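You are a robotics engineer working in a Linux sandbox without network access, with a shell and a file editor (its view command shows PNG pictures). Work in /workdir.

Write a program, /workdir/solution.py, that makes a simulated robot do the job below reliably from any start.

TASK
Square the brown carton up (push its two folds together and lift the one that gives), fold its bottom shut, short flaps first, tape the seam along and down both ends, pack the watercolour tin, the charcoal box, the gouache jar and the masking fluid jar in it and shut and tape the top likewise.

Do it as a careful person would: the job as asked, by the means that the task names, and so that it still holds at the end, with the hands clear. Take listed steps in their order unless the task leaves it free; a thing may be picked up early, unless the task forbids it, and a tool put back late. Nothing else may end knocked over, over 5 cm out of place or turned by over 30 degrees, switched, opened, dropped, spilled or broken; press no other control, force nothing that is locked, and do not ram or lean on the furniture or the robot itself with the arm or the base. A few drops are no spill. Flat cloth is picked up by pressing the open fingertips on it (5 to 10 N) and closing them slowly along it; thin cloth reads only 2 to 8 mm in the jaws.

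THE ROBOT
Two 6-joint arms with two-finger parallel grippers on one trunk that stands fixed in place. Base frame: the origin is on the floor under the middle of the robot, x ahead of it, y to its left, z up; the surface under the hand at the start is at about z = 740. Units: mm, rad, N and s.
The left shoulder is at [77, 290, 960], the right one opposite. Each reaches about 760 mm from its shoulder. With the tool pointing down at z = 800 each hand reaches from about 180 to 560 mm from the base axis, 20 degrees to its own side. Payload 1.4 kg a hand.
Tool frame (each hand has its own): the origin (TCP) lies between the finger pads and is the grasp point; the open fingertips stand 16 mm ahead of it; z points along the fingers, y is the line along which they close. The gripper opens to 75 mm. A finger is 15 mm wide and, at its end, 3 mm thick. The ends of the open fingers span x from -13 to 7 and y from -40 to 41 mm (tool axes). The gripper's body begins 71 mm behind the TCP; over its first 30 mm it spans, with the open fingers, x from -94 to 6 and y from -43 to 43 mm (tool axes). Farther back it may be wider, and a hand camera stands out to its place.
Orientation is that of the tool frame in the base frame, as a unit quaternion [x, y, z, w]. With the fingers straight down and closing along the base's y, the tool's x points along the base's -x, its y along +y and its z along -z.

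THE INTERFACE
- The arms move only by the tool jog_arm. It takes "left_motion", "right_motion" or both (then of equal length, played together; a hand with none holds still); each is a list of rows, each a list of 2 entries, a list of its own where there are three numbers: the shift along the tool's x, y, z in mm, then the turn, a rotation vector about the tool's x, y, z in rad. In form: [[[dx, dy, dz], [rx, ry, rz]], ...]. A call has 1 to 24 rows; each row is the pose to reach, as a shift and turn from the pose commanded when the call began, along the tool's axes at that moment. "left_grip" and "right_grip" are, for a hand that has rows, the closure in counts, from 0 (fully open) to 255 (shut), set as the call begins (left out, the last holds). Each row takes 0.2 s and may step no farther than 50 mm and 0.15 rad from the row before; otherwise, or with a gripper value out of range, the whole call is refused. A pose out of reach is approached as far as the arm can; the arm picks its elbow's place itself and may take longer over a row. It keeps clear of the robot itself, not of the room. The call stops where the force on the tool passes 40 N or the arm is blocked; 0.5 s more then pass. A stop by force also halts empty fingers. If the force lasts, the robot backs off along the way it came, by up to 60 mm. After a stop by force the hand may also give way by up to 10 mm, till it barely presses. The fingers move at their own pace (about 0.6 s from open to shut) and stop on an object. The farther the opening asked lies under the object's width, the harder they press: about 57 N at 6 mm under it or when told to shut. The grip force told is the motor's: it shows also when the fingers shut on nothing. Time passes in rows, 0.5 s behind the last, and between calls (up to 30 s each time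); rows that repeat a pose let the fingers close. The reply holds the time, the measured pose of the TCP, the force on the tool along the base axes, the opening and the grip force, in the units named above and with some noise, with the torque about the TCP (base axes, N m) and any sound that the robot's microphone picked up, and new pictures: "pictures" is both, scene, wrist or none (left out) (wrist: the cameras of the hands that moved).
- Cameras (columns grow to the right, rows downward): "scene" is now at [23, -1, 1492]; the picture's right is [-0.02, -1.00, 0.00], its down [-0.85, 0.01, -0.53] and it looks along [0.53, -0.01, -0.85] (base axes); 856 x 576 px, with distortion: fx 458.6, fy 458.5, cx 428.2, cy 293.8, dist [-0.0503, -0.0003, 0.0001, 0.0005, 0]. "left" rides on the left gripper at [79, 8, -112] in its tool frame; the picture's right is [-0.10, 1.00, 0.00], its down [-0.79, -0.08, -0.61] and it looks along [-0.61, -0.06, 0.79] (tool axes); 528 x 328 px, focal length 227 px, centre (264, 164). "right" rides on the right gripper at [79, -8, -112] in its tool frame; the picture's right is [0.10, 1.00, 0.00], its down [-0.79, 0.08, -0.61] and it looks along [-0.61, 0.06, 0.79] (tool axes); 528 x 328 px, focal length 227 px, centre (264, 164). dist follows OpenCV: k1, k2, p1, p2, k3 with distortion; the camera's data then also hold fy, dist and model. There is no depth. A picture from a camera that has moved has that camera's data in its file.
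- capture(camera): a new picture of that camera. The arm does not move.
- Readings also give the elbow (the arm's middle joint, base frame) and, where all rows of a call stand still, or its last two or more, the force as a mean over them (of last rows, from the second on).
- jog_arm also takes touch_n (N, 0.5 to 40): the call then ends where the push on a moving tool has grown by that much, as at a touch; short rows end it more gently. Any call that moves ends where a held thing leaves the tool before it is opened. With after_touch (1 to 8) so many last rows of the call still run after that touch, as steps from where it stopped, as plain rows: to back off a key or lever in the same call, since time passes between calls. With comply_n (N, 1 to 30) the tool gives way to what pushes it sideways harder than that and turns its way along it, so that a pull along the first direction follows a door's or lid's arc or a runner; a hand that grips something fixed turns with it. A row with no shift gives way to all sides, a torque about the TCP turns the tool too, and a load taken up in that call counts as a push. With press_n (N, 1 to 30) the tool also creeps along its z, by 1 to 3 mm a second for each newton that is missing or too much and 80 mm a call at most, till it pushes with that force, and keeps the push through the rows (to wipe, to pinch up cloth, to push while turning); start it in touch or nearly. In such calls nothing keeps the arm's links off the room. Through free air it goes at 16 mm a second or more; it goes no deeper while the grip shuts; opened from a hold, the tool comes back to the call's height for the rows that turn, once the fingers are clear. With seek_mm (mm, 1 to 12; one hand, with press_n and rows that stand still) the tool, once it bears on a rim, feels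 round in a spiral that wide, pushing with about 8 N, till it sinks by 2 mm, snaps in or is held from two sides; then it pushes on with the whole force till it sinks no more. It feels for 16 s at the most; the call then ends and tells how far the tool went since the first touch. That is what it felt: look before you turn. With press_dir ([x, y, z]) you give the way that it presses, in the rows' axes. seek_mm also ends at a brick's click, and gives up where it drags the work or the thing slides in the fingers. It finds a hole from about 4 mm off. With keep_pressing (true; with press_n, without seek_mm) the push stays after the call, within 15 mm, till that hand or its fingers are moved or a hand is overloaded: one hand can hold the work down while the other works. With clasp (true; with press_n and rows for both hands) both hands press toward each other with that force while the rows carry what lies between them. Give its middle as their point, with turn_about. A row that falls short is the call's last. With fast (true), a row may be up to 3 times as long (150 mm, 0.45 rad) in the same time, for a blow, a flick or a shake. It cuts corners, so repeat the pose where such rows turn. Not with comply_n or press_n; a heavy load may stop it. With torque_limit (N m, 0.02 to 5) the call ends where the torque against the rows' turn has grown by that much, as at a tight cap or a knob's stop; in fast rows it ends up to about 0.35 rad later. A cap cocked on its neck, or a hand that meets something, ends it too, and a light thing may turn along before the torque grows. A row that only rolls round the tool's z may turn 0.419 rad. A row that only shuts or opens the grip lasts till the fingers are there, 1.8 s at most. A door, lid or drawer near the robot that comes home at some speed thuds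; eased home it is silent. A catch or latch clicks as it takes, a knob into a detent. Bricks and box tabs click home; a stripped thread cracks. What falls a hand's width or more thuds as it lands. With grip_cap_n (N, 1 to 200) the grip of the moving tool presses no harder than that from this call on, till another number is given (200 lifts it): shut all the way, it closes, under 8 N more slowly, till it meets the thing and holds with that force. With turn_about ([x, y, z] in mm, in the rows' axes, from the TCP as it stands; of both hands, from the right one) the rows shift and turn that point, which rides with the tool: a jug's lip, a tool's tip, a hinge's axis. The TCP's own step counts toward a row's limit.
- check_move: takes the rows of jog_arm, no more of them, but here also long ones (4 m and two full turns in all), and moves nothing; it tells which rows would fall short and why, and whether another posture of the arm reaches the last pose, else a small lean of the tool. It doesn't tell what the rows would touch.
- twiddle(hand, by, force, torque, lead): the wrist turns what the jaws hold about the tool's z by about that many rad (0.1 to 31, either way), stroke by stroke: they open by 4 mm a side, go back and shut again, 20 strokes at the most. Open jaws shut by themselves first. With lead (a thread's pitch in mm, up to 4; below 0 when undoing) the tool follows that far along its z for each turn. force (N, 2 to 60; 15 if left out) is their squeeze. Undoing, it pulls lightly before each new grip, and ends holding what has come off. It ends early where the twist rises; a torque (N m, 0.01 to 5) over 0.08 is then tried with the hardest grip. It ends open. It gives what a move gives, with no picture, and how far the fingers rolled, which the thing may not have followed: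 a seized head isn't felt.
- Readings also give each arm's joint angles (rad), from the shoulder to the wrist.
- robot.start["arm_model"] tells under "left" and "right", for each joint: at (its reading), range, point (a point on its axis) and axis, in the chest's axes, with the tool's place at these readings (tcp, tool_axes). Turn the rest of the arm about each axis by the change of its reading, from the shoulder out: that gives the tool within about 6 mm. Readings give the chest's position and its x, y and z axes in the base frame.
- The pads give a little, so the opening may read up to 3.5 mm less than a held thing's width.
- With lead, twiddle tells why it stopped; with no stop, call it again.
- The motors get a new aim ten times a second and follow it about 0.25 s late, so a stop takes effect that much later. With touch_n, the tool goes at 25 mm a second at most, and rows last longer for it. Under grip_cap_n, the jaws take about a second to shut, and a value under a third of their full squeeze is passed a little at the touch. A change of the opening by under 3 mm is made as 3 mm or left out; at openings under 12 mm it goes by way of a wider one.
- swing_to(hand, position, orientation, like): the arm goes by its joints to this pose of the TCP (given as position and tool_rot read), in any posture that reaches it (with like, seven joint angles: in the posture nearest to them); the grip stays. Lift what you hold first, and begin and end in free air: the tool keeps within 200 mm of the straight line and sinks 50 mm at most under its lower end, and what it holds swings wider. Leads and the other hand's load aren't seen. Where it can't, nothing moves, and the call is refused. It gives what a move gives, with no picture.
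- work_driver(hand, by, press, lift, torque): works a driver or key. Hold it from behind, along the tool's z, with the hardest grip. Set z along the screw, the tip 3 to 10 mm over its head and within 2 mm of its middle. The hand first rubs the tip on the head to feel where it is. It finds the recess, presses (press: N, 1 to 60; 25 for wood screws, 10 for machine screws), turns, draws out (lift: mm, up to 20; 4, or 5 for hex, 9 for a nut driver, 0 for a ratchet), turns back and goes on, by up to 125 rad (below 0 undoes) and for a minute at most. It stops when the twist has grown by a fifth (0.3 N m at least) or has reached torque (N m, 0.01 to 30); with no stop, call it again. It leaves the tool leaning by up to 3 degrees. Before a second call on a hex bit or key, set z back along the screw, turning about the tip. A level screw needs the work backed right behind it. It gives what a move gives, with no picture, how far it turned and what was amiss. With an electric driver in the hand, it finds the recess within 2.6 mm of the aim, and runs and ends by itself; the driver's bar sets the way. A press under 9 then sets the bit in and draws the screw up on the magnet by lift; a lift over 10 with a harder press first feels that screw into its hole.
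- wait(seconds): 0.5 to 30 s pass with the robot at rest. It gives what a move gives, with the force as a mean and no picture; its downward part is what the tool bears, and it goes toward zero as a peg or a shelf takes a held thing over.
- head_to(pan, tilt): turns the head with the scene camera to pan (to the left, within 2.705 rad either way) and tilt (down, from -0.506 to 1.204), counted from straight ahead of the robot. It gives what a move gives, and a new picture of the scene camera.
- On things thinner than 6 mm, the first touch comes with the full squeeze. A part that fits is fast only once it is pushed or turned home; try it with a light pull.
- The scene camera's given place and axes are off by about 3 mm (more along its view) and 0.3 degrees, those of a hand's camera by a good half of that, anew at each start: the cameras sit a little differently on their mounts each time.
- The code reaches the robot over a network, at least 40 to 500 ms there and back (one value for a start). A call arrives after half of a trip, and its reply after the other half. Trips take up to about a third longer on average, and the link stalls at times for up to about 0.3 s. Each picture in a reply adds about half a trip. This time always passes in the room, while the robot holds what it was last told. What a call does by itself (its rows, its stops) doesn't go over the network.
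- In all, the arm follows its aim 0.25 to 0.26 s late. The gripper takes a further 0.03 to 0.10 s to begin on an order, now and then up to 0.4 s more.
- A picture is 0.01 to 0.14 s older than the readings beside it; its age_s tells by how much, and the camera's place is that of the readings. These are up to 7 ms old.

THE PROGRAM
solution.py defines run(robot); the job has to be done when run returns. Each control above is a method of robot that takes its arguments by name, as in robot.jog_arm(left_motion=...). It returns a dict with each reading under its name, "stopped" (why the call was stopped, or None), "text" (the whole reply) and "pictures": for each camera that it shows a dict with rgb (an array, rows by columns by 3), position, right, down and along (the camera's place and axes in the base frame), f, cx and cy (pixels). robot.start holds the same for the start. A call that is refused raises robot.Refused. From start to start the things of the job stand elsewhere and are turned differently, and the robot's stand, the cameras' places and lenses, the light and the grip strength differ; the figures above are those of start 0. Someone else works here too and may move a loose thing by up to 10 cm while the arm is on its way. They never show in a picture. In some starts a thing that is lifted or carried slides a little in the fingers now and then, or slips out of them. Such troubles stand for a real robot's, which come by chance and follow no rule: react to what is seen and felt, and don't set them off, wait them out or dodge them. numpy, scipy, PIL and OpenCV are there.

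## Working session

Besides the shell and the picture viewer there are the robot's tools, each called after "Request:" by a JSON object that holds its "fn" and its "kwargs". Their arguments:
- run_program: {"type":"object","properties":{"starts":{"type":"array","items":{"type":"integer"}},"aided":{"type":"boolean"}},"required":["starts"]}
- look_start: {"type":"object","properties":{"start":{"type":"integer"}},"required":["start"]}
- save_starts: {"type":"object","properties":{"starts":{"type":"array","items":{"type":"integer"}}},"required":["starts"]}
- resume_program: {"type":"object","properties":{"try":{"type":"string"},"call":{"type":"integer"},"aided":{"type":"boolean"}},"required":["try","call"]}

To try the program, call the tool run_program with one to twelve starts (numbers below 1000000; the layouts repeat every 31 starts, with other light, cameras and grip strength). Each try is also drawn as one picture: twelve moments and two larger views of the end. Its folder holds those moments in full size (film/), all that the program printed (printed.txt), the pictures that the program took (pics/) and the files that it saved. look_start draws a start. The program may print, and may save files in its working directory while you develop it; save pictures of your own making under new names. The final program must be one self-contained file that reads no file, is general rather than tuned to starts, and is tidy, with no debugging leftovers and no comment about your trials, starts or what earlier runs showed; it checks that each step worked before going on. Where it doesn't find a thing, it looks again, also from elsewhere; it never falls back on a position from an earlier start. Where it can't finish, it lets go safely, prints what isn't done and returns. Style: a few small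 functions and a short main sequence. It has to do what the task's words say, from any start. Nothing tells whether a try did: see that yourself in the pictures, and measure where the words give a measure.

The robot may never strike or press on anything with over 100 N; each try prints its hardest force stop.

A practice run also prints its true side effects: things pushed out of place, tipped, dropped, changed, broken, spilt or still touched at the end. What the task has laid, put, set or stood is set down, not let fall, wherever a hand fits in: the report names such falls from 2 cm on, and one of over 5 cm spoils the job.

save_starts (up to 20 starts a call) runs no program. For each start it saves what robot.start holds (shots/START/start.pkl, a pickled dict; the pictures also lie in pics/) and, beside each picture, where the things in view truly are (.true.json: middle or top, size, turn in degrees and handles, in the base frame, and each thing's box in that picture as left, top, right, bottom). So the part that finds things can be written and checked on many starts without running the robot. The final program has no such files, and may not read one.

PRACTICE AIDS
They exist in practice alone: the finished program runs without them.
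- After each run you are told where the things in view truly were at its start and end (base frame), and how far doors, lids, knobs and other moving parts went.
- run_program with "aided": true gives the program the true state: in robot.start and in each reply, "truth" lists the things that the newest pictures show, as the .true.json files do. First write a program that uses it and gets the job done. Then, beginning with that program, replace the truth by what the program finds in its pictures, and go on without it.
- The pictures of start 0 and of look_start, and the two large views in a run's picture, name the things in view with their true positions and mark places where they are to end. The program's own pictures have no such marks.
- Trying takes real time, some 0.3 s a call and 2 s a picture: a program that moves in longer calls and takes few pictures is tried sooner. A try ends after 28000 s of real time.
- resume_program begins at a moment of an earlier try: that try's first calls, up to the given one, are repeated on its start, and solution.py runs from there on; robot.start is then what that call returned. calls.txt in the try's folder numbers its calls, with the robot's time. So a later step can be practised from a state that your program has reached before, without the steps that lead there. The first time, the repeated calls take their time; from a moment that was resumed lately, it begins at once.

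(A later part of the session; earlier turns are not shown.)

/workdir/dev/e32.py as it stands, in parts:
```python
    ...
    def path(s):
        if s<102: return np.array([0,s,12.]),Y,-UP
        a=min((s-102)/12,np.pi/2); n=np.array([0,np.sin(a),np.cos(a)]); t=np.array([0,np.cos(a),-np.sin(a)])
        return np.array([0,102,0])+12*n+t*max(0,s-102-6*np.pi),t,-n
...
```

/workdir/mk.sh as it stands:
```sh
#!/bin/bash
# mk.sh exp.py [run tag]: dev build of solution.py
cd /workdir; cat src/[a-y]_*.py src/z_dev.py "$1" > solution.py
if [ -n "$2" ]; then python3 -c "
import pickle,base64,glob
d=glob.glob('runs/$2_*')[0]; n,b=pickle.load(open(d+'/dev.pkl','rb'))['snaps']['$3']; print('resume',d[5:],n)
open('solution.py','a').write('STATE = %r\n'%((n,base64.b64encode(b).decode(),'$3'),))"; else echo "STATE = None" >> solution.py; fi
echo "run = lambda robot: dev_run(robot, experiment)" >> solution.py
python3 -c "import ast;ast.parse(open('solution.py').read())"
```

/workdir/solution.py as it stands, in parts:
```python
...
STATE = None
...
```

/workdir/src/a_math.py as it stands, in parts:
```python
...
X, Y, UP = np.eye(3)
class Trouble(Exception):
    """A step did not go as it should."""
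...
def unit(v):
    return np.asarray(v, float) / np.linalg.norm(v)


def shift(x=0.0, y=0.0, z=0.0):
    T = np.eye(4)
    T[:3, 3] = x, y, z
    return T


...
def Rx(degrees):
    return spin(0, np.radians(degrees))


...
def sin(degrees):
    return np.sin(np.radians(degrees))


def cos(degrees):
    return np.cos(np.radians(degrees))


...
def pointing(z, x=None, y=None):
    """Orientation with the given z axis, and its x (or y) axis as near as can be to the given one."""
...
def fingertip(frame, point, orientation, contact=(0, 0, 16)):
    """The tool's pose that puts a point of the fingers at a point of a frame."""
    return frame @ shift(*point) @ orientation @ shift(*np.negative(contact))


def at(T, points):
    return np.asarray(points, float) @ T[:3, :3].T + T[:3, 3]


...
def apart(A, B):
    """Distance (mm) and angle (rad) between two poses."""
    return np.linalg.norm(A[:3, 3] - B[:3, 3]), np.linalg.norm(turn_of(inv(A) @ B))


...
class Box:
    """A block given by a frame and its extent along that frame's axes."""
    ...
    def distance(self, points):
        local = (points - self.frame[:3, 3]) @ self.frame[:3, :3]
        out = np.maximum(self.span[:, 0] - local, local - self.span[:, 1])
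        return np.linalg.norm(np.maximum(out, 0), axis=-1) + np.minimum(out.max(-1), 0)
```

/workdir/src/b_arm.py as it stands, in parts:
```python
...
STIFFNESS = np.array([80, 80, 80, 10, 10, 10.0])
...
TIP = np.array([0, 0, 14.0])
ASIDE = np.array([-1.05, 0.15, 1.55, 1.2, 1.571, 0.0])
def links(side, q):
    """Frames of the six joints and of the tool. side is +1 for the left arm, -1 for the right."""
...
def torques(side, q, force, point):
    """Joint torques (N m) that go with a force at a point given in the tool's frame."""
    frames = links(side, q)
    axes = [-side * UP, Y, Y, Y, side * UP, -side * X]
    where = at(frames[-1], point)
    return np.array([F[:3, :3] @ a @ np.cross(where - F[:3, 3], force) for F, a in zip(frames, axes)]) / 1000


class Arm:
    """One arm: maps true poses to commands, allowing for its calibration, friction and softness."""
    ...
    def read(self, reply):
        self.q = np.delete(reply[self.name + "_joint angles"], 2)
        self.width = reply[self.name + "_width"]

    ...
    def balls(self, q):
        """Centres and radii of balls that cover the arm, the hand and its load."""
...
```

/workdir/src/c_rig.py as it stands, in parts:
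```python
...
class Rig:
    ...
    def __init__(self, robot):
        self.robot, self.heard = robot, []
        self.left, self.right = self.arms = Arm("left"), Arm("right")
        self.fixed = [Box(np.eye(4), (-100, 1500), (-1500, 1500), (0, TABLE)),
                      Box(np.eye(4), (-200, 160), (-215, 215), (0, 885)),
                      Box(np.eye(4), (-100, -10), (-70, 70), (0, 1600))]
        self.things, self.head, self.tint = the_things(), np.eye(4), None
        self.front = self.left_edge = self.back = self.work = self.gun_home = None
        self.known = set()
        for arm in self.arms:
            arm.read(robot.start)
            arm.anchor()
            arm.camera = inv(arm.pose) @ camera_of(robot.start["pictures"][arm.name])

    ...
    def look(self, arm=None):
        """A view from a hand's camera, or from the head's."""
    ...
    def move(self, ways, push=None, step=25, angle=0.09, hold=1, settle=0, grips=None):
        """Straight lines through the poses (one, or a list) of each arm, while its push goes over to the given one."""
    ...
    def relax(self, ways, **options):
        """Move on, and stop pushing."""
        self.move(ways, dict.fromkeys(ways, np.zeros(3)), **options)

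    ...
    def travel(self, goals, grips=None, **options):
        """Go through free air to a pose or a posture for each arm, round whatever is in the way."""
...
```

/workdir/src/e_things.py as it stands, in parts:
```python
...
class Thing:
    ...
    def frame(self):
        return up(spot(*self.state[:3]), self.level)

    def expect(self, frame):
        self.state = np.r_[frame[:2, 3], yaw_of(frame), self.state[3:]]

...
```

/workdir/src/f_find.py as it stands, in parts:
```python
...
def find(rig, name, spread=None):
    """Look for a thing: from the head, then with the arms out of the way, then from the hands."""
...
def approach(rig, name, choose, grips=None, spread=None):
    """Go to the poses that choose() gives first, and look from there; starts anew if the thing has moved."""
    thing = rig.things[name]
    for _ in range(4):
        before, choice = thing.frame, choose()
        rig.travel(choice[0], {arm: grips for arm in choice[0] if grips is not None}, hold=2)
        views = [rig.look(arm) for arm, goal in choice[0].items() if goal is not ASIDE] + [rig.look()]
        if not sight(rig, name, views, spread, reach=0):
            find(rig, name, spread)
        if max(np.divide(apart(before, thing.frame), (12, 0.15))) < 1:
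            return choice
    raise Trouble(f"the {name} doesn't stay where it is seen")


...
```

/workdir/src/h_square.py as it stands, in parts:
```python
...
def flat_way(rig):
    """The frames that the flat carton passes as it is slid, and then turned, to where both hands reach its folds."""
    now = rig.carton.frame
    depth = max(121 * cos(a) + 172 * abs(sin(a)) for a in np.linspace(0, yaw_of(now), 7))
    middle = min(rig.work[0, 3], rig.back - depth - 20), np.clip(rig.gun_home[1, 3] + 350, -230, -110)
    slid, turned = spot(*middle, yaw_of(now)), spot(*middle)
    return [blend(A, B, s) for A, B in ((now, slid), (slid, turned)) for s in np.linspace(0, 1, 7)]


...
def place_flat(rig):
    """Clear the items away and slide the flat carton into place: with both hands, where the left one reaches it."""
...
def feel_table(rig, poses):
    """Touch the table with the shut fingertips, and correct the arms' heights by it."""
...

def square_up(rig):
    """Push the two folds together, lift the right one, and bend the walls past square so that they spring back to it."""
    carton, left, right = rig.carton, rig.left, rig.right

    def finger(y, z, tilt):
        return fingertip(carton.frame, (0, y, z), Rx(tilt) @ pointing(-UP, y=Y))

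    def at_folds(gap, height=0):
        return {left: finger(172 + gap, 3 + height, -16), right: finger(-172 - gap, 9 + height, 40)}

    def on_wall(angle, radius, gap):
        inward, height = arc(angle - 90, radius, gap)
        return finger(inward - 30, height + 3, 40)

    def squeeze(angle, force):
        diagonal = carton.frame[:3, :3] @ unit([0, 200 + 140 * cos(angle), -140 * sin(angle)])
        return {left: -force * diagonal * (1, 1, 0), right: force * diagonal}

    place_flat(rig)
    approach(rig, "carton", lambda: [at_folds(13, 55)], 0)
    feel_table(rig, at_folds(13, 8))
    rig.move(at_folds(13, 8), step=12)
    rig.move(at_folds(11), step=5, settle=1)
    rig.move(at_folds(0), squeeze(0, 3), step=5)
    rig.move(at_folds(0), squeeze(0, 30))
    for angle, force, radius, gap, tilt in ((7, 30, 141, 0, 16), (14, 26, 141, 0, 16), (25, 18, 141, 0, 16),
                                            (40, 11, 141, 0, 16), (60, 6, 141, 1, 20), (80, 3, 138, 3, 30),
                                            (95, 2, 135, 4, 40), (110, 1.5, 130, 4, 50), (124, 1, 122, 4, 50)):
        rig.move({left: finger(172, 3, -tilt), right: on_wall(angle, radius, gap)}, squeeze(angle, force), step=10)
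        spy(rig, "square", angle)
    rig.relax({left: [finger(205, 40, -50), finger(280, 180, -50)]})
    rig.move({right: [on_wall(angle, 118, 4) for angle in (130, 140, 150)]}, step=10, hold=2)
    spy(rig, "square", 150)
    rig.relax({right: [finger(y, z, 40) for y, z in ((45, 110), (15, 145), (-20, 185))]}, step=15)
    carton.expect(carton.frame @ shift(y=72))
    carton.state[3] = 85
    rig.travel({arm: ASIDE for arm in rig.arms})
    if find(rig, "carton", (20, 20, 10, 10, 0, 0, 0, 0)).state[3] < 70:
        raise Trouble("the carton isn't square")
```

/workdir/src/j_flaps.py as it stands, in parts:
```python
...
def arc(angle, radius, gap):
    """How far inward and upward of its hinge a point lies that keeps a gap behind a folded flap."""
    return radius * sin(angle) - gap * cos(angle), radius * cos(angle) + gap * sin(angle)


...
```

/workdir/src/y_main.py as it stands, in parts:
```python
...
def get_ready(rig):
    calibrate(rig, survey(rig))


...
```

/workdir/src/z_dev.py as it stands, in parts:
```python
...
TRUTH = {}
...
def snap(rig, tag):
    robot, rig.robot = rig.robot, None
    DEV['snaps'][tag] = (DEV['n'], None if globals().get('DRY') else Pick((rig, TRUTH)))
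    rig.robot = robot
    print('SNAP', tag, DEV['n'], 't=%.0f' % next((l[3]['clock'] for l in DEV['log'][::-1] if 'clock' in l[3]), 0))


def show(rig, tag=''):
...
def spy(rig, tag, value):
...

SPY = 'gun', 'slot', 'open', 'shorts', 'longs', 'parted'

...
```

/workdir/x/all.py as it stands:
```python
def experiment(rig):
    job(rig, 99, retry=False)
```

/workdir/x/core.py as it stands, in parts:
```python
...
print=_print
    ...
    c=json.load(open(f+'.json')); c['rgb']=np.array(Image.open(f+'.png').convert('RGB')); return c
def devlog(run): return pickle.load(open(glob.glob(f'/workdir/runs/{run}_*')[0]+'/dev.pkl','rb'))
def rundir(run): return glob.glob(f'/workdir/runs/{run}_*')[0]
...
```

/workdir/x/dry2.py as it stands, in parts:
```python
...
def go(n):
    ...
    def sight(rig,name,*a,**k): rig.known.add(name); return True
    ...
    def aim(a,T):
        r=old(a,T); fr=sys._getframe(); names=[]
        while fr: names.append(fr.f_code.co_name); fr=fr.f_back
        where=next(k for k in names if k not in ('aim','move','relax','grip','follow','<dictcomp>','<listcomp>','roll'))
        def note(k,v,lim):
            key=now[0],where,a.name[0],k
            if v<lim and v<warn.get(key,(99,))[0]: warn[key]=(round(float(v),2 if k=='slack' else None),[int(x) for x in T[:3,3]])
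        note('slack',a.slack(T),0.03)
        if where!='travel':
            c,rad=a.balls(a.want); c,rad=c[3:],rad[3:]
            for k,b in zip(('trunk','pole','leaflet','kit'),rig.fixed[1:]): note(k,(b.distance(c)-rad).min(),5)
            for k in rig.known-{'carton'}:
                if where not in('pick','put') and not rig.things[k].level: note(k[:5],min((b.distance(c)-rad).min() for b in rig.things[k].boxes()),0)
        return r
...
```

```bash
cd /workdir; sed -i "s#glob.glob(f'/workdir/runs/{run}_\*')\[0\]#(glob.glob(f'/workdir/runs/{run}')+glob.glob(f'/workdir/runs/{run}_*'))[0]#g" x/core.py; sed -i "s#glob.glob('runs/\$2_\*')\[0\]#(glob.glob('runs/\$2')+glob.glob('runs/\$2_*'))[0]#" mk.sh; python3 - <<'E'
import sys; sys.path.insert(0,'/workdir/x')
from core import *
np.set_printoptions(precision=2)
for run,n in (('067_start5',85),('067_start12',74),('067_start8',100),('067_start0',86),('067_start19',77)):
    D=devlog(run); A=dict(D['arms']); L={l[0]:l for l in D['log']}
    for name,want,sense,bias,push,held,goal,off,base in A[n]:
        s=1 if name=='left' else -1
        dq=torques(s,want,push,TIP)/STIFFNESS; q=np.delete(L[n][3][name+'_joint angles'],2)
        print(run[4:],name[0],'want',want,'dq',dq,'lag %.0f %.2f'%apart(links(s,want)[-1],links(s,want+dq)[-1]),'meas',q-want)
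print(devlog('067_start1')['log'][-2][3])
E
for r in 014 015; do tail -n 16 runs/${r}_start1/printed.txt | cut -c1-150; done
```

```text
start5 l want [0.67 1.1  1.06 0.81 1.38 0.74] dq [ 0.13 -0.05 -0.08 -0.47 -0.38  0.13] lag 201 0.70 meas [ 0.   -0.01 -0.   -0.01  0.    0.  ]
start5 r want [-0.5   1.08  1.25  1.14  1.01 -0.73] dq [ 0.13  0.04  0.06  0.32 -0.41  0.1 ] lag 139 0.60 meas [ 0.    0.    0.01  0.01 -0.01  0.  ]
start12 l want [0.62 1.03 1.22 0.75 1.35 0.75] dq [ 0.13 -0.05 -0.08 -0.43 -0.39  0.13] lag 190 0.67 meas [ 0.01 -0.01  0.    0.   -0.01 -0.  ]
start12 r want [-0.48  1.    1.41  1.01  0.99 -0.55] dq [ 0.13  0.04  0.06  0.31 -0.4   0.11] lag 135 0.59 meas [ 0.    0.01  0.01  0.   -0.    0.  ]
start8 l want [0.66 1.06 1.15 0.73 1.31 0.65] dq [ 0.13 -0.05 -0.08 -0.46 -0.36  0.12] lag 194 0.68 meas [ 0.   -0.01 -0.   -0.    0.   -0.  ]
start8 r want [-0.5   1.13  1.16  1.23  0.98 -0.57] dq [ 0.13  0.04  0.06  0.31 -0.38  0.1 ] lag 132 0.57 meas [ 0.    0.01 -0.    0.    0.   -0.  ]
start0 l want [0.56 0.98 1.31 0.75 1.36 0.58] dq [ 0.13 -0.04 -0.07 -0.39 -0.43  0.13] lag 182 0.65 meas [ 0.02 -0.01 -0.   -0.01 -0.03  0.02]
start0 r want [-0.38  1.    1.43  1.04  0.95 -0.5 ] dq [ 0.13  0.03  0.05  0.23 -0.41  0.1 ] lag 123 0.52 meas [ 0.01  0.01  0.    0.01 -0.04  0.01]
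start19 l want [0.45 0.87 1.54 0.64 1.34 0.48] dq [ 0.12 -0.04 -0.07 -0.36 -0.44  0.13] lag 171 0.63 meas [ 0.01 -0.01  0.   -0.01 -0.02  0.01]
start19 r want [-0.22  0.94  1.54  0.86  0.91 -0.37] dq [ 0.14  0.02  0.04  0.18 -0.42  0.1 ] lag 122 0.50 meas [ 0.02  0.    0.01 -0.01 -0.02  0.01]
{'stopped': None, 'clock': 50.6, 'left_position': [329.8, -45.8, 861.0], 'left_tool_rot': [-0.351, 0.847, -0.378, -0.127], 'left_contact_force': [2.6, -1.6, -0.8], 'left_moment': [0.0, 0.03, -0.03], 'left_width': 75.1, 'left_grip_force': 0.1, 'left_joint angles': [0.604, 0.468, 0.0, 2.143, -0.059, 0.962, 1.58], 'left_elbow': [174.9, 221.1, 1196.0], 'right_position': [242.9, -244.3, 867.0], 'right_tool_rot': [-0.198, 0.942, 0.158, 0.218], 'right_contact_force': [-0.3, 0.3, 0.9], 'right_moment': [-0.07, 0.02, 0.05], 'right_width': 75.1, 'right_grip_force': 0.1, 'right_joint angles': [0.031, -0.471, 0.0, 2.677, 0.538, 1.187, -0.305], 'right_elbow': [-40.0, -303.1, 1195.0], 'right hand out of reach, approached as far as the arm can': "row 12 (row 12: the arm would meet the robot's body; short by 6.0 mm and 0.122 rad)", "left joints allow a turn about the tool's z of": [3.84, -0.349], "right joints allow a turn about the tool's z of": [0.0, -1.92], 'chest position': [-0.0, -0.1, 960.0], 'chest axes': [[1.0, 0.0, 0.0], [0.0, 1.0, 0.0], [0.0, 0.0, 1.0]], 'head pan, tilt': [-0.079, 1.0], 'truth': [{'name': 'watercolour tin', 'centre': [436.0, 133.0, 751.0], 'size': [50.0, 115.0, 22.0], 'yaw': 90.0, 'tilt': 0, 'foot_top_z': [740.0, 762.0]}, {'name': 'brown carton inside', 'top': [358.0, -48.0, 813.0], 'size': [188.0, 128.0], 'yaw': -97.0}, {'name': 'charcoal box', 'centre': [624.0, 222.0, 753.0], 'size': [36.0, 110.0, 26.0], 'yaw': 26.0, 'tilt': 0, 'foot_top_z': [740.0, 766.0]}, {'name': 'gouache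 jar', 'centre': [421.0, 218.0, 761.0], 'size': [45.0, 45.0, 42.0], 'yaw': 131.0, 'tilt': 0, 'foot_top_z': [740.0, 782.0]}, {'name': 'masking fluid jar', 'centre': [577.0, 105.0, 761.0], 'size': [41.0, 41.0, 42.0], 'yaw': -72.0, 'tilt': 0, 'foot_top_z': [740.0, 782.0]}, {'name': 'brown carton left bottom flap', 'centre': [324.0, -14.0, 748.0], 'handles': [[294.0, -33.0, 749.0]], 'moves': 'turns', 'axis': [-0.12, -0.99, 0.03], 'pivot': [359.0, -18.0, 748.0], 'now': 0.0, 'shut_open': [90.0, 0.0]}, {'name': 'brown carton front bottom flap', 'centre': [317.0, -43.0, 742.0], 'handles': [[293.0, -8.0, 742.0]], 'moves': 'turns', 'axis': [0.12, 0.99, 0.0], 'pivot': [352.0, -47.0, 742.0], 'now': 0.0, 'shut_open': [90.0, 0.0]}, {'name': 'brown carton left wall', 'centre': [406.0, -23.0, 748.0], 'moves': 'turns', 'axis': [-0.99, 0.12, 0.0], 'pivot': [398.0, -93.0, 749.0], 'now': 2.0, 'shut_open': [90.0, 0.0]}, {'name': 'brown carton right bottom flap', 'centre': [301.0, -213.0, 744.0], 'handles': [[276.0, -187.0, 743.0]], 'moves': 'turns', 'axis': [0.12, 0.99, -0.03], 'pivot': [336.0, -217.0, 744.0], 'now': -0.0, 'shut_open': [90.0, 0.0]}, {'name': 'brown carton back bottom flap', 'centre': [300.0, -182.0, 751.0], 'handles': [[270.0, -211.0, 751.0]], 'moves': 'turns', 'axis': [-0.12, -0.99, 0.0], 'pivot': [336.0, -186.0, 751.0], 'now': 0.0, 'shut_open': [90.0, 0.0]}, {'name': 'brown carton left top flap', 'centre': [488.0, -33.0, 748.0], 'handles': [[515.0, -36.0, 748.0]], 'moves': 'turns', 'axis': [0.12, 0.99, -0.03], 'pivot': [452.0, -29.0, 748.0], 'now': 0.0, 'shut_open': [90.0, 0.0]}, {'name': 'brown carton right wall', 'centre': [383.0, -222.0, 744.0], 'moves': 'turns', 'axis': [-0.99, 0.12, 0.0], 'pivot': [391.0, -153.0, 743.0], 'now': 2.0, 'shut_open': [90.0, 0.0]}, {'name':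 'brown carton back wall', 'centre': [386.0, -192.0, 751.0], 'moves': 'turns', 'axis': [-0.99, 0.12, 0.0], 'pivot': [374.0, -292.0, 749.0], 'now': 178.0, 'shut_open': [90.0, 0.0]}, {'name': 'brown carton front top flap', 'centre': [488.0, -63.0, 742.0], 'handles': [[515.0, -66.0, 742.0]], 'moves': 'turns', 'axis': [-0.12, -0.99, 0.0], 'pivot': [453.0, -59.0, 742.0], 'now': 0.0, 'shut_open': [90.0, 0.0]}, {'name': 'brown carton back top flap', 'centre': [472.0, -202.0, 751.0], 'handles': [[499.0, -205.0, 751.0]], 'moves': 'turns', 'axis': [0.12, 0.99, 0.0], 'pivot': [436.0, -198.0, 751.0], 'now': 0.0, 'shut_open': [90.0, 0.0]}, {'name': 'brown carton right top flap', 'centre': [464.0, -232.0, 744.0], 'handles': [[492.0, -235.0, 744.0]], 'moves': 'turns', 'axis': [-0.12, -0.99, 0.03], 'pivot': [429.0, -228.0, 744.0], 'now': -0.0, 'shut_open': [90.0, 0.0]}]}
14 #57 | l p 417,52,761 off -1,-1,-1 deg -1,0,0 F -2,16,-1 w 0.0 | r p 371,-287,789 off 2,-1,0 deg 0,0,0 F -1,-14,0 w 0.0
    b_f:0 btf:0 bw:166 f_f:0 ftf:0 l_f:0 ltf:0 lw:13 r_f:0 [358.0, -40.0, 813.0] -97.0
25 #58 | l p 416,58,761 off -2,5,-1 deg 1,1,0 F -2,8,0 w 0.0 | r p 375,-283,814 off 4,-6,-1 deg -1,-1,0 F -1,-8,0 w 0.0
    b_f:0 btf:0 bw:168 f_f:0 ftf:0 l_f:0 ltf:0 lw:11 r_f:0 [358.0, -31.0, 822.0] -96.0
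40 #59 | l p 418,68,760 off 0,14,-2 deg 3,0,0 F 4,4,0 w 0.0 | r p 379,-267,847 off 5,-10,2 deg -2,-2,0 F 0,-9,1 w 0.0
    b_f:0 btf:0 bw:170 f_f:0 ftf:0 l_f:0 ltf:0 lw:9 r_f:0 [361.0, -13.0, 832.0] -96.0
60 #60 | l p 420,82,758 off 1,26,-3 deg 6,0,1 F 2,7,4 w 0.0 | r p 382,-241,877 off 3,-20,1 deg -3,-1,-1 F -2,-10,1 w 0.0
    b_f:0 btf:0 bw:163 f_f:0 ftf:0 l_f:0 ltf:0 lw:17 r_f:0 rtf:0 [363.0, 4.0, 836.0] -96.0
80 #61 | l p 420,70,755 off 2,12,-5 deg 3,0,1 F 1,4,2 w 0.0 | r p 388,-182,891 off 3,-5,0 deg -1,-1,0 F 1,-2,0 w 0.0
    b_f:0 btf:0 bw:104 ftf:0 l_f:0 ltf:0 lw:75 r_f:0 rtf:0 rw:75 [359.0, -32.0, 813.0] -97.0
95 #62 | l p 421,71,754 off 2,11,-4 deg 3,0,1 F 1,5,4 w 0.0 | r p 393,-142,894 off 3,0,5 deg 1,0,0 F -3,-1,3 w 0.0
    b_f:0 btf:0 bw:87 ftf:0 l_f:0 ltf:0 lw:92 r_f:0 rtf:0 rw:92 [359.0, -33.0, 814.0] -97.0
110 #63 | l p 421,66,754 off 1,5,-2 deg 2,0,0 F 1,2,2 w 0.0 | r p 397,-106,886 off 2,3,7 deg 2,0,0 F -2,-1,2 w 0.0
    b_f:0 btf:0 bw:68 ftf:0 l_f:0 ltf:0 lw:111 r_f:0 rtf:0 rw:111 [360.0, -41.0, 815.0] -97.0
    b_f:0 btf:0 bw:126 f_f:0 ftf:0 l_f:0 ltf:0 lw:53 r_f:0 rtf:0 [359.0, -43.0, 815.0] -97.0
    b_f:0 btf:0 bw:126 f_f:0 ftf:0 l_f:0 ltf:0 lw:53 r_f:0 rtf:0 [358.0, -43.0, 816.0] -97.0
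124 #64 | l p 421,66,755 off 2,5,-1 deg 1,0,1 F 0,2,1 w 0.0 | r p 403,-86,873 off 4,5,15 deg 3,-1,0 F -1,0,5 w 0.0
    b_f:0 btf:0 bw:55 f_f:0 l_f:0 ltf:4 lw:124 r_f:0 rtf:0 rw:124 [358.0, -47.0, 818.0] -98.0
    b_f:0 btf:0 bw:56 f_f:0 l_f:0 ltf:1 lw:123 r_f:0 rtf:0 rw:123 [358.0, -44.0, 813.0] -98.0
150 #66 | l p 435,189,935 off 0,-1,-1 deg 0,0,0 F 0,-1,-1 w 0.0 | r p 410,-45,851 off 7,11,34 deg 6,-1,1 F -2,-4,12 w 0.0
    b_f:0 btf:0 bw:45 f_f:0 l_f:0 ltf:1 lw:135 r_f:0 rtf:0 rw:135 [364.0, -27.0, 813.0] -98.0
back #67 | l p 435,190,935 off 0,-1,0 deg 0,0,0 F 0,-1,-1 w 0.0 | r p 389,-194,889 off 4,7,20 deg 5,-1,-1 F 0,-1,8 w 0.0
    b_f:0 btf:0 bw:101 f_f:0 l_f:0 ltf:1 lw:78 r_f:0 rtf:0 rw:78 [357.0, -49.0, 813.0] -96.0
    b_f:0 btf:0 bw:102 f_f:0 l_f:0 ltf:1 lw:77 r_f:0 rtf:0 rw:77 [357.0, -49.0, 813.0] -96.0
    b_f:0 btf:0 bw:102 f_f:0 l_f:0 ltf:1 lw:77 r_f:0 rtf:0 rw:77 [357.0, -47.0, 813.0] -97.0
```

```bash
cd /workdir; python3 - <<'E'
import sys; sys.path.insert(0,'/workdir/x')
from core import *
a=Arm('right'); a.width=75
q=np.array([0.031,-0.471,2.677,0.538,1.187,-0.305]); c,r=a.balls(q); print(np.c_[c,r][[8,9,10,11,-5,-4,-3,-2,-1]].round())
D=devlog('067_start1'); print([x[1] for x in D['arms'][-1][1]])
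E
grep -l "meet the robot" runs/*/calls.txt runs/*/printed.txt 2>/dev/null | head
```

```text
[[ 153. -297. 1128.   42.]
 [ 193. -296. 1098.   42.]
 [ 282. -293. 1056.   42.]
 [ 247. -294. 1099.   36.]
 [ 239. -275.  986.   35.]
 [ 222. -294. 1029.   35.]
 [ 197. -289.  955.   16.]
 [ 166. -302.  943.   16.]
 [ 130. -325.  925.   23.]]
[array([ 0.7,  0.2,  2.7, -0.7,  1.1,  1.9]), array([-0.3, -0.2,  2.7,  0.4,  0.7,  0.8])]
runs/011_start1/printed.txt
runs/033_start1/printed.txt
```

```bash
cd /workdir; python3 - <<'E'
p='src/c_rig.py'; s=open(p).read()
s=s.replace("""                      Box(np.eye(4), (-100, -10), (-70, 70), (0, 1600))]""","""                      Box(np.eye(4), (-100, -10), (-70, 70), (0, 1600)),
                      *(Box(np.eye(4), (0, 115), (235 * side, 365 * side), (0, 1000)) for side in (1, -1))]""")
open(p,'w').write(s)
p='x/dry2.py'; s=open(p).read()
s=s.replace("('trunk','pole','leaflet','kit')","('trunk','pole','shL','shR','leaflet','kit')"); open(p,'w').write(s)
E
cat > x/x4.py <<'E'
def experiment(rig):
    if not STATE:
        get_ready(rig); place_flat(rig); snap(rig, '1')
    carton, left, right = rig.carton, rig.left, rig.right
    def finger(y, z, tilt, w=0):
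        return fingertip(carton.frame, (0, y, z), Rx(tilt) @ pointing(-UP, y=Y), (0, np.sign(tilt) * (3 + w / 2), 16))
    def theta():
        rig.look(); return '%.1f' % (TRUTH['left wall']['now'])
    V = [(16, 3.8, 0, 40, 11, 0), (30, 3, 10, 40, 11, 0), (30, 3, 10, 40, 8.5, 0), (30, 3, 10, 40, 8.5, 7), (30, 3, 10, 40, 6, 0), (38, 3.7, 10, 30, 8.5, 0)]
    k = int(rig.carton.state[1] * 1000) % 6
    approach(rig, "carton", lambda: [{left: finger(185, 60, -30), right: finger(-185, 60, 40)}], 0)
    feel_table(rig, {left: finger(185, 12, -30), right: finger(-185, 14, 40)})
    for tl, zl, down, tr, zr, w in V[k:] + V[:k]:
        try:
            def folds(gap, h=0, lift=0): return {left: finger(170.5 + gap, zl + h, -tl), right: finger(-170.5 - gap, zr + h + lift, tr, w)}
            def sq(F, angle=0, on=1):
                d = carton.frame[:3, :3] @ unit([0, 200 + 140 * cos(angle), -140 * sin(angle)])
                return {left: -max(F - 0.6 * down, 0.6 * F) * d * (1, 1, 0) - down * UP * on, right: F * d - (2 * UP if w and not angle else 0)}
            rig.move(folds(13, 8), step=12, grips={right: w}, hold=3)
            sight(rig, 'carton', [rig.look(left), rig.look(right), rig.look()], reach=0)
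            rig.move(folds(9, 1), step=5, settle=1)
            rig.move(folds(0), sq(3, on=0.1), step=5)
            rig.move(folds(0), sq(3))
            rig.move(folds(0), sq(18)); o = [theta()]
            rig.move(folds(0, 0, 12), sq(18, 7), step=6, hold=2); o.append(theta())
            rig.move(folds(0, 0, 12), sq(23, 7), hold=2); o.append(theta())
            rig.move(folds(0, 0, 12), sq(28, 7), hold=2); o.append(theta())
            show(rig, '    ')
            rig.move(folds(0), sq(8), step=6)
            rig.relax(folds(13, 8), step=6); o.append(theta())
            print((tl, zl, down, tr, zr, w), *o)
        except Trouble as e:
            print((tl, zl, down, tr, zr, w), o, str(e)[:90]); rig.relax(folds(20, 20))
    print('DONE')
E
./mk.sh x/x4.py
```

```text
(no output)
```

Request:
{"fn": "run_program", "kwargs": {"starts": [1,12,19], "aided": true}}

```text
start 1: the program ran to its end; ended at 243 s after 170 calls; force stops 0; side effects: none; picture: runs/068_start1/film.png
truly, at the start (base frame, mm): brown carton middle [402.0, -53.0, 742.0], turned -97.0 degrees; watercolour tin middle [436.0, 133.0, 751.0], turned 90.0 degrees; brown carton inside top [358.0, -48.0, 813.0], turned -97.0 degrees; charcoal box middle [624.0, 222.0, 753.0], turned 26.0 degrees; gouache jar middle [421.0, 218.0, 761.0], turned 131.0 degrees; masking fluid jar middle [577.0, 105.0, 761.0], turned -72.0 degrees; brown carton back bottom flap middle [300.0, -182.0, 751.0], turned to 0.0 degrees (shut 90.0, open 0.0); brown carton front bottom flap middle [317.0, -43.0, 742.0], turned to 0.0 degrees (shut 90.0, open 0.0); brown carton left bottom flap middle [324.0, -14.0, 748.0], turned to 0.0 degrees (shut 90.0, open 0.0); brown carton back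 wall middle [386.0, -192.0, 751.0], turned to 178.0 degrees (shut 90.0, open 0.0); brown carton left wall middle [406.0, -23.0, 748.0], turned to 2.0 degrees (shut 90.0, open 0.0); brown carton left top flap middle [488.0, -33.0, 748.0], turned to 0.0 degrees (shut 90.0, open 0.0); brown carton back top flap middle [472.0, -202.0, 751.0], turned to 0.0 degrees (shut 90.0, open 0.0); brown carton front top flap middle [488.0, -63.0, 742.0], turned to 0.0 degrees (shut 90.0, open 0.0)
truly, at the end (base frame, mm): brown carton middle [409.0, -61.0, 742.0], turned -89.0 degrees; watercolour tin middle [331.0, 169.0, 751.0], turned 0.0 degrees; brown carton inside top [364.0, -62.0, 813.0], turned -89.0 degrees; charcoal box middle [624.0, 222.0, 753.0], turned 26.0 degrees; gouache jar middle [421.0, 218.0, 761.0], turned 131.0 degrees; masking fluid jar middle [577.0, 105.0, 761.0], turned -72.0 degrees; brown carton left wall middle [408.0, -31.0, 748.0], turned to 2.0 degrees (shut 90.0, open 0.0); brown carton right wall middle [413.0, -231.0, 744.0], turned to 2.0 degrees (shut 90.0, open 0.0); brown carton left top flap middle [491.0, -28.0, 748.0], turned to 0.0 degrees (shut 90.0, open 0.0); brown carton left bottom flap middle [326.0, -33.0, 748.0], turned to 0.0 degrees (shut 90.0, open 0.0); brown carton back wall middle [413.0, -201.0, 751.0], turned to 178.0 degrees (shut 90.0, open 0.0); brown carton right bottom flap middle [331.0, -233.0, 744.0], turned to 0.0 degrees (shut 90.0, open 0.0); brown carton front bottom flap middle [323.0, -63.0, 742.0], turned to 0.1 degrees (shut 90.0, open 0.0); brown carton back top flap middle [499.0, -198.0, 751.0], turned to 0.0 degrees (shut 90.0, open 0.0); brown carton back bottom flap middle [326.0, -203.0, 751.0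], turned to 0.0 degrees (shut 90.0, open 0.0); red tape gun middle [504.0, -489.0, 769.0], turned 9.0 degrees
truly, parts that move: brown carton back bottom flap turns from 90 (shut) to 0 (open) degrees: 0 at the start, 0 to 0 on the way, 0 at the end; brown carton front bottom flap turns from 90 (shut) to 0 (open) degrees: 0 at the start, 0 to 0.1 on the way, 0.1 at the end; brown carton left bottom flap turns from 90 (shut) to 0 (open) degrees: 0 at the start, 0 to 0 on the way, 0 at the end; brown carton back wall turns from 90 (shut) to 0 (open) degrees: 178 at the start, 172.5 to 178 on the way, 178 at the end; brown carton left wall turns from 90 (shut) to 0 (open) degrees: 2 at the start, 2 to 7.5 on the way, 2 at the end; brown carton left top flap turns from 90 (shut) to 0 (open) degrees: 0 at the start, 0 to 0 on the way, 0 at the end; brown carton back top flap turns from 90 (shut) to 0 (open) degrees: 0 at the start, 0 to 0 on the way, 0 at the end; brown carton front top flap turns from 90 (shut) to 0 (open) degrees: 0 at the start, 0 to 0.2 on the way, 0.2 at the end
DONE cpu 11

start 12: the program ran to its end; ended at 223 s after 185 calls; force stops 0; side effects: none; picture: runs/068_start12/film.png
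truly, at the start (base frame, mm): brown carton middle [411.0, -171.0, 742.0], turned -92.0 degrees; watercolour tin middle [381.0, 26.0, 751.0], turned -131.0 degrees; brown carton inside top [367.0, -170.0, 813.0], turned -92.0 degrees; charcoal box middle [267.0, 147.0, 753.0], turned 56.0 degrees; gouache jar middle [531.0, 53.0, 761.0], turned -160.0 degrees; masking fluid jar middle [541.0, 134.0, 761.0], turned -109.0 degrees; brown carton left bottom flap middle [330.0, -138.0, 748.0], turned to 0.0 degrees (shut 90.0, open 0.0); brown carton front bottom flap middle [325.0, -168.0, 742.0], turned to 0.0 degrees (shut 90.0, open 0.0); brown carton left wall middle [412.0, -141.0, 748.0], turned to 2.0 degrees (shut 90.0, open 0.0); brown carton back bottom flap middle [321.0, -308.0, 751.0], turned to 0.0 degrees (shut 90.0, open 0.0); brown carton back wall middle [407.0, -311.0, 751.0], turned to 178.0 degrees (shut 90.0, open 0.0); brown carton left top flap middle [494.0, -143.0, 748.0], turned to 0.0 degrees (shut 90.0, open 0.0); brown carton front top flap middle [498.0, -173.0, 742.0], turned to 0.0 degrees (shut 90.0, open 0.0); brown carton back top flap middle [493.0, -313.0, 751.0], turned to 0.0 degrees (shut 90.0, open 0.0)
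truly, at the end (base frame, mm): brown carton middle [411.0, -123.0, 742.0], turned -92.0 degrees; watercolour tin middle [280.0, 49.0, 751.0], turned -131.0 degrees; brown carton inside top [367.0, -121.0, 813.0], turned -92.0 degrees; gouache jar middle [440.0, 142.0, 761.0], turned -137.0 degrees; masking fluid jar middle [541.0, 134.0, 761.0], turned -109.0 degrees; brown carton left wall middle [413.0, -93.0, 748.0], turned to 2.0 degrees (shut 90.0, open 0.0); brown carton right wall middle [404.0, -293.0, 744.0], turned to 2.0 degrees (shut 90.0, open 0.0); brown carton left bottom flap middle [330.0, -89.0, 748.0], turned to 0.0 degrees (shut 90.0, open 0.0); brown carton left top flap middle [495.0, -96.0, 748.0], turned to 0.0 degrees (shut 90.0, open 0.0); brown carton back wall middle [405.0, -263.0, 751.0], turned to 178.0 degrees (shut 90.0, open 0.0); brown carton right bottom flap middle [322.0, -289.0, 744.0], turned to -0.0 degrees (shut 90.0, open 0.0); brown carton front bottom flap middle [325.0, -119.0, 742.0], turned to 0.1 degrees (shut 90.0, open 0.0); brown carton back top flap middle [492.0, -266.0, 751.0], turned to 0.0 degrees (shut 90.0, open 0.0); brown carton back bottom flap middle [319.0, -259.0, 751.0], turned to 0.0 degrees (shut 90.0, open 0.0); red tape gun middle [433.0, -562.0, 769.0], turned 18.0 degrees; carton leaflet middle [754.0, -155.0, 873.0], turned -87.0 degrees
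truly, parts that move: brown carton left bottom flap turns from 90 (shut) to 0 (open) degrees: 0 at the start, 0 to 0 on the way, 0 at the end; brown carton front bottom flap turns from 90 (shut) to 0 (open) degrees: 0 at the start, 0 to 0.1 on the way, 0.1 at the end; brown carton left wall turns from 90 (shut) to 0 (open) degrees: 2 at the start, 2 to 11 on the way, 2 at the end; brown carton back bottom flap turns from 90 (shut) to 0 (open) degrees: 0 at the start, 0 to 0 on the way, 0 at the end; brown carton back wall turns from 90 (shut) to 0 (open) degrees: 178 at the start, 169 to 178 on the way, 178 at the end; brown carton left top flap turns from 90 (shut) to 0 (open) degrees: 0 at the start, 0 to 0 on the way, 0 at the end; brown carton front top flap turns from 90 (shut) to 0 (open) degrees: 0 at the start, 0 to 0.3 on the way, 0.2 at the end; brown carton back top flap turns from 90 (shut) to 0 (open) degrees: 0 at the start, 0 to 0 on the way, 0 at the end
DONE cpu 13

start 19: the program ran to its end; ended at 245 s after 184 calls; force stops 0; side effects: none; picture: runs/068_start19/film.png
truly, at the start (base frame, mm): watercolour tin middle [357.0, 89.0, 751.0], turned 148.0 degrees; brown carton inside top [434.0, -102.0, 813.0], turned -86.0 degrees; charcoal box middle [297.0, 224.0, 753.0], turned -111.0 degrees; gouache jar middle [463.0, 161.0, 761.0], turned -18.0 degrees; masking fluid jar middle [540.0, 230.0, 761.0], turned 96.0 degrees; brown carton front bottom flap middle [392.0, -105.0, 742.0], turned to 0.0 degrees (shut 90.0, open 0.0); brown carton left bottom flap middle [394.0, -75.0, 748.0], turned to 0.0 degrees (shut 90.0, open 0.0); brown carton back bottom flap middle [403.0, -244.0, 751.0], turned to 0.0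 degrees (shut 90.0, open 0.0); brown carton left wall middle [476.0, -68.0, 748.0], turned to 2.0 degrees (shut 90.0, open 0.0); brown carton back wall middle [489.0, -238.0, 751.0], turned to 178.0 degrees (shut 90.0, open 0.0); brown carton left top flap middle [558.0, -62.0, 748.0], turned to 0.0 degrees (shut 90.0, open 0.0); brown carton front top flap middle [564.0, -92.0, 742.0], turned to 0.0 degrees (shut 90.0, open 0.0); brown carton back top flap middle [575.0, -231.0, 751.0], turned to 0.0 degrees (shut 90.0, open 0.0); red tape gun middle [408.0, -454.0, 769.0], turned 0.0 degrees; carton leaflet middle [738.0, -195.0, 873.0], turned -80.0 degrees
truly, at the end (base frame, mm): brown carton middle [409.0, -36.0, 742.0], turned -88.0 degrees; watercolour tin middle [309.0, 121.0, 751.0], turned 103.0 degrees; brown carton inside top [365.0, -37.0, 813.0], turned -88.0 degrees; charcoal box middle [297.0, 224.0, 753.0], turned -111.0 degrees; gouache jar middle [453.0, 236.0, 761.0], turned -18.0 degrees; masking fluid jar middle [540.0, 230.0, 761.0], turned 96.0 degrees; brown carton left wall middle [408.0, -6.0, 748.0], turned to 2.0 degrees (shut 90.0, open 0.0); brown carton right wall middle [416.0, -206.0, 744.0], turned to 2.0 degrees (shut 90.0, open 0.0); brown carton left top flap middle [491.0, -2.0, 748.0], turned to 0.0 degrees (shut 90.0, open 0.0); brown carton right top flap middle [498.0, -202.0, 744.0], turned to 0.1 degrees (shut 90.0, open 0.0); brown carton left bottom flap middle [326.0, -9.0, 748.0], turned to 0.0 degrees (shut 90.0, open 0.0); brown carton back wall middle [415.0, -175.0, 751.0], turned to 178.0 degrees (shut 90.0, open 0.0); brown carton right bottom flap middle [334.0, -209.0, 744.0], turned to -0.0 degrees (shut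 90.0, open 0.0); brown carton back top flap middle [501.0, -172.0, 751.0], turned to 0.0 degrees (shut 90.0, open 0.0); brown carton front bottom flap middle [323.0, -39.0, 742.0], turned to 0.1 degrees (shut 90.0, open 0.0); red tape gun middle [408.0, -458.0, 769.0], turned -1.0 degrees
truly, parts that move: brown carton front bottom flap turns from 90 (shut) to 0 (open) degrees: 0 at the start, 0 to 0.1 on the way, 0.1 at the end; brown carton left bottom flap turns from 90 (shut) to 0 (open) degrees: 0 at the start, 0 to 0 on the way, 0 at the end; brown carton back bottom flap turns from 90 (shut) to 0 (open) degrees: 0 at the start, 0 to 0 on the way, 0 at the end; brown carton left wall turns from 90 (shut) to 0 (open) degrees: 2 at the start, 2 to 7.9 on the way, 2 at the end; brown carton back wall turns from 90 (shut) to 0 (open) degrees: 178 at the start, 172.1 to 178 on the way, 178 at the end; brown carton left top flap turns from 90 (shut) to 0 (open) degrees: 0 at the start, 0 to 0 on the way, 0 at the end; brown carton front top flap turns from 90 (shut) to 0 (open) degrees: 0 at the start, 0 to 0.3 on the way, 0.3 at the end; brown carton back top flap turns from 90 (shut) to 0 (open) degrees: 0 at the start, 0 to 0 on the way, 0 at the end
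DONE cpu 13
```

```bash
cd /workdir; for d in runs/068*; do echo $d; tail -n 25 $d/log.txt | cut -c1-200; done
```

```text
runs/068_start1
SNAP 1 48 t=100
     #70 | l p 411,31,757 off 1,-1,1 deg 0,0,0 F -3,22,13 w 0 | r p 410,-315,776 off -9,17,2 deg 2,3,0 F 0,-24,2 w 0
(30, 3, 10, 40, 11, 0) 2.1 6.4 6.6 7.5 2.0
     #89 | l p 414,34,757 off 5,-4,1 deg 0,-1,0 F -2,24,12 w 0 | r p 410,-311,773 off -9,15,2 deg 3,3,0 F 1,-26,0 w 0
(30, 3, 10, 40, 8.5, 0) 2.0 2.0 2.0 7.3 2.0
     #108 | l p 413,38,757 off 3,-4,1 deg 0,0,0 F -2,23,13 w 0 | r p 412,-311,773 off -8,14,4 deg 2,3,0 F 2,-26,0 w 6
(30, 3, 10, 40, 8.5, 7) 2.0 4.7 5.8 7.0 2.0
     #127 | l p 410,41,757 off 1,-4,2 deg -1,0,0 F -3,22,12 w 0 | r p 406,-305,769 off -9,14,1 deg 2,2,0 F 0,-26,0 w 0
(30, 3, 10, 40, 6, 0) 2.0 2.0 2.0 2.0 2.0
     #146 | l p 412,46,756 off 2,-3,1 deg 0,0,0 F -2,24,12 w 0 | r p 407,-299,775 off -8,16,2 deg 3,3,0 F 0,-24,0 w 0
(38, 3.7, 10, 30, 8.5, 0) 2.0 2.0 2.0 2.0 2.0
     #165 | l p 414,38,763 off 2,-11,5 deg -2,-1,0 F -3,28,1 w 0 | r p 409,-302,774 off -5,10,1 deg 2,1,0 F 1,-26,0 w 0
(16, 3.8, 0, 40, 11, 0) 2.0 2.0 2.0 2.0 2.0
DONE
runs/068_start12
SNAP 1 63 t=115
     #85 | l p 402,-31,758 off -3,-7,2 deg 0,0,0 F 0,21,13 w 0 | r p 388,-377,770 off -8,13,1 deg 2,3,0 F -1,-27,1 w 6
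(30, 3, 10, 40, 8.5, 7) 2.0 4.1 5.1 6.1 2.0
     #104 | l p 405,-30,758 off -1,-6,3 deg -1,0,0 F -1,25,13 w 0 | r p 380,-372,769 off -12,16,1 deg 3,3,0 F -2,-28,-1 w 0
(30, 3, 10, 40, 6, 0) 2.0 2.0 2.0 2.0 2.0
     #123 | l p 407,-24,757 off 1,-2,2 deg 0,0,0 F -1,24,12 w 0 | r p 382,-367,778 off -10,19,6 deg 4,4,0 F -1,-24,2 w 0
(38, 3.7, 10, 30, 8.5, 0) 2.0 2.0 2.0 8.8 2.0
     #142 | l p 411,-33,765 off -2,-11,7 deg -2,0,-1 F -3,30,2 w 0 | r p 389,-370,773 off -8,14,0 deg 3,2,0 F -3,-28,0 w 0
(16, 3.8, 0, 40, 11, 0) 2.0 2.0 2.0 2.0 2.0
     #161 | l p 411,-25,758 off -1,-5,3 deg -1,0,0 F -1,24,12 w 0 | r p 384,-365,782 off -13,19,9 deg 3,4,0 F -2,-25,2 w 0
(30, 3, 10, 40, 11, 0) 2.0 2.0 2.0 11.0 2.0
     #180 | l p 410,-20,758 off -3,-3,2 deg -1,1,0 F -2,25,13 w 0 | r p 387,-363,774 off -11,18,3 deg 3,3,0 F -1,-25,0 w 0
(30, 3, 10, 40, 8.5, 0) 2.0 2.0 2.0 2.0 2.0
DONE
runs/068_start19
SNAP 1 62 t=115
     #84 | l p 407,63,757 off 2,-4,1 deg 0,-1,0 F 0,24,14 w 0 | r p 413,-284,768 off -8,12,-1 deg 1,2,0 F 1,-26,-1 w 0
(30, 3, 10, 40, 6, 0) 2.0 2.0 2.0 2.0 2.0
     #103 | l p 406,61,756 off -1,-5,2 deg -1,0,-1 F -2,22,12 w 0 | r p 417,-286,776 off -4,12,3 deg 2,2,0 F 0,-23,0 w 0
(38, 3.7, 10, 30, 8.5, 0) 2.0 2.0 2.0 7.8 2.0
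     #122 | l p 406,53,761 off 0,-9,3 deg -2,-1,0 F -2,28,0 w 0 | r p 420,-287,775 off -3,11,2 deg 2,1,0 F 2,-26,0 w 0
(16, 3.8, 0, 40, 11, 0) 2.0 5.8 6.8 6.8 2.0
     #141 | l p 406,60,758 off 2,-5,3 deg -1,0,0 F -4,25,12 w 0 | r p 415,-287,773 off -7,11,0 deg 1,2,0 F 2,-25,-1 w 0
(30, 3, 10, 40, 11, 0) 2.0 2.0 2.0 2.0 2.0
     #160 | l p 406,67,757 off 0,-1,1 deg -1,0,0 F -4,25,16 w 0 | r p 415,-281,777 off -5,16,6 deg 3,2,0 F 0,-24,1 w 0
(30, 3, 10, 40, 8.5, 0) 2.0 6.3 7.3 7.9 2.0
     #179 | l p 408,67,756 off 2,-6,1 deg -1,0,0 F -4,23,13 w 0 | r p 414,-283,772 off -5,10,3 deg 2,2,0 F 3,-26,1 w 6
(30, 3, 10, 40, 8.5, 7) 2.0 4.2 5.8 6.3 2.0
DONE
```

```bash
cd /workdir
python3 - <<'E'
p='src/h_square.py'; s=open(p).read()
a=s.index('def square_up')
s=s[:a]+'''def square_up(rig):
    """Push the two folds together, lift the right one, and bend the walls past square so that they spring back to it.

    A fold gives only when pushed on its seam. With one finger on the table, each hand's upper finger is just that high."""
    carton, left, right = rig.carton, rig.left, rig.right
    edge = {left: (0, -3, 16), right: (0, 6.5, 16)}

    def finger(arm, y, z, tilt):
        return fingertip(carton.frame, (0, y, z), Rx(-arm.side * tilt) @ pointing(-UP, y=Y), edge[arm])

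    def at_folds(gap, height=0):
        return {left: finger(left, 170.5 + gap, 3 + height, 30), right: finger(right, -170.5 - gap, 8.5 + height, 40)}

    def on_wall(angle, radius, gap):
        inward, height = arc(angle - 90, radius, gap)
        return finger(right, inward - 30, height + 3.6, 40)

    def squeeze(angle, force, down):
        diagonal = carton.frame[:3, :3] @ unit([0, 200 + 140 * cos(angle), -140 * sin(angle)])
        return {left: -max(force - 6, 0.6 * force) * diagonal * (1, 1, 0) - down * UP,
                right: force * diagonal - 2 * UP * (angle == 0)}

    def shear(*stages):
        for angle, force, radius, gap, tilt in stages:
            rig.move({left: finger(left, 170.5, 6 * sin(tilt), tilt), right: on_wall(angle, radius, gap)},
                     squeeze(angle, force, 5 + force / 5), step=8)
            spy(rig, "square", angle)
        return np.linalg.norm(at(left.pose, edge[left]) - at(right.pose, edge[right]))

    place_flat(rig)
    approach(rig, "carton", lambda: [at_folds(15, 55)], {left: 0, right: 7})
    feel_table(rig, at_folds(15, 8))
    rig.move(at_folds(15, 8), step=12)
    rig.move(at_folds(9, 1), step=5, settle=1)
    rig.move(at_folds(0), squeeze(0, 3, 1), step=5)
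    rig.move(at_folds(0), squeeze(0, 3, 10))
    rig.move(at_folds(0), squeeze(0, 24, 10))
    flat = shear((7, 28, 140, 0, 30))
    if shear((13, 28, 140, 0, 30), (22, 24, 140, 0, 30), (32, 19, 140, 0, 30), (42, 14, 140, 0, 30)) > flat - 3:
        shear((7, 10, 140, 0, 30))
        rig.relax(at_folds(15, 8), step=8)
        raise Trouble("the folds don't give")
    shear((60, 8, 140, 0, 30), (80, 4, 138, 1, 36), (95, 2, 135, 2, 45), (110, 1.5, 130, 2, 52), (120, 1, 124, 2, 54))
    rig.relax({left: [finger(left, 205, 40, 54), finger(left, 280, 180, 50)]})
    rig.move({right: [on_wall(angle, 118, 2) for angle in (130, 140, 150)]}, step=10, hold=2)
    spy(rig, "square", 150)
    rig.relax({right: [finger(right, y, z, 40) for y, z in ((45, 112), (15, 147), (-20, 187))]}, step=15)
    carton.expect(carton.frame @ shift(y=72))
    carton.state[3] = 85
    rig.travel({arm: ASIDE for arm in rig.arms})
    if find(rig, "carton", (20, 20, 10, 10, 0, 0, 0, 0)).state[3] < 70:
        raise Trouble("the carton isn't square")


'''
s=s.replace("+ 350, -230, -110)","+ 370, -230, -85)")
open(p,'w').write(s)
p='src/f_find.py'; s=open(p).read()
s=s.replace("""rig.travel(choice[0], {arm: grips for arm in choice[0] if grips is not None}, hold=2)""","""widths = grips if isinstance(grips, dict) else {arm: grips for arm in choice[0] if grips is not None}
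        rig.travel(choice[0], widths, hold=2)""")
open(p,'w').write(s)
p='src/z_dev.py'; s=open(p).read()
s=s.replace("SPY = 'gun',","SPY = 'square', 'gun',"); open(p,'w').write(s)
p='x/dry2.py'; s=open(p).read()
s=s.replace("'roll'))","'roll','shear'))"); open(p,'w').write(s)
E
cd x; python3 dry2.py 12 21; cd ..; ./mk.sh x/all.py
```

```text
12 t=871 cpu 17 1 <lambda> r tape  (-3, [410, -391, 764]); 1 square_up r tape  (-3, [410, -388, 761]); 18 carry l trunk (-23, [286, -44, 834]); 18 lay_tape r trunk (0, [205, 23, 931])
21 t=951 cpu 26 18 carry l trunk (-23, [286, 40, 834]); 18 lay_tape r trunk (0, [205, 108, 931])
```

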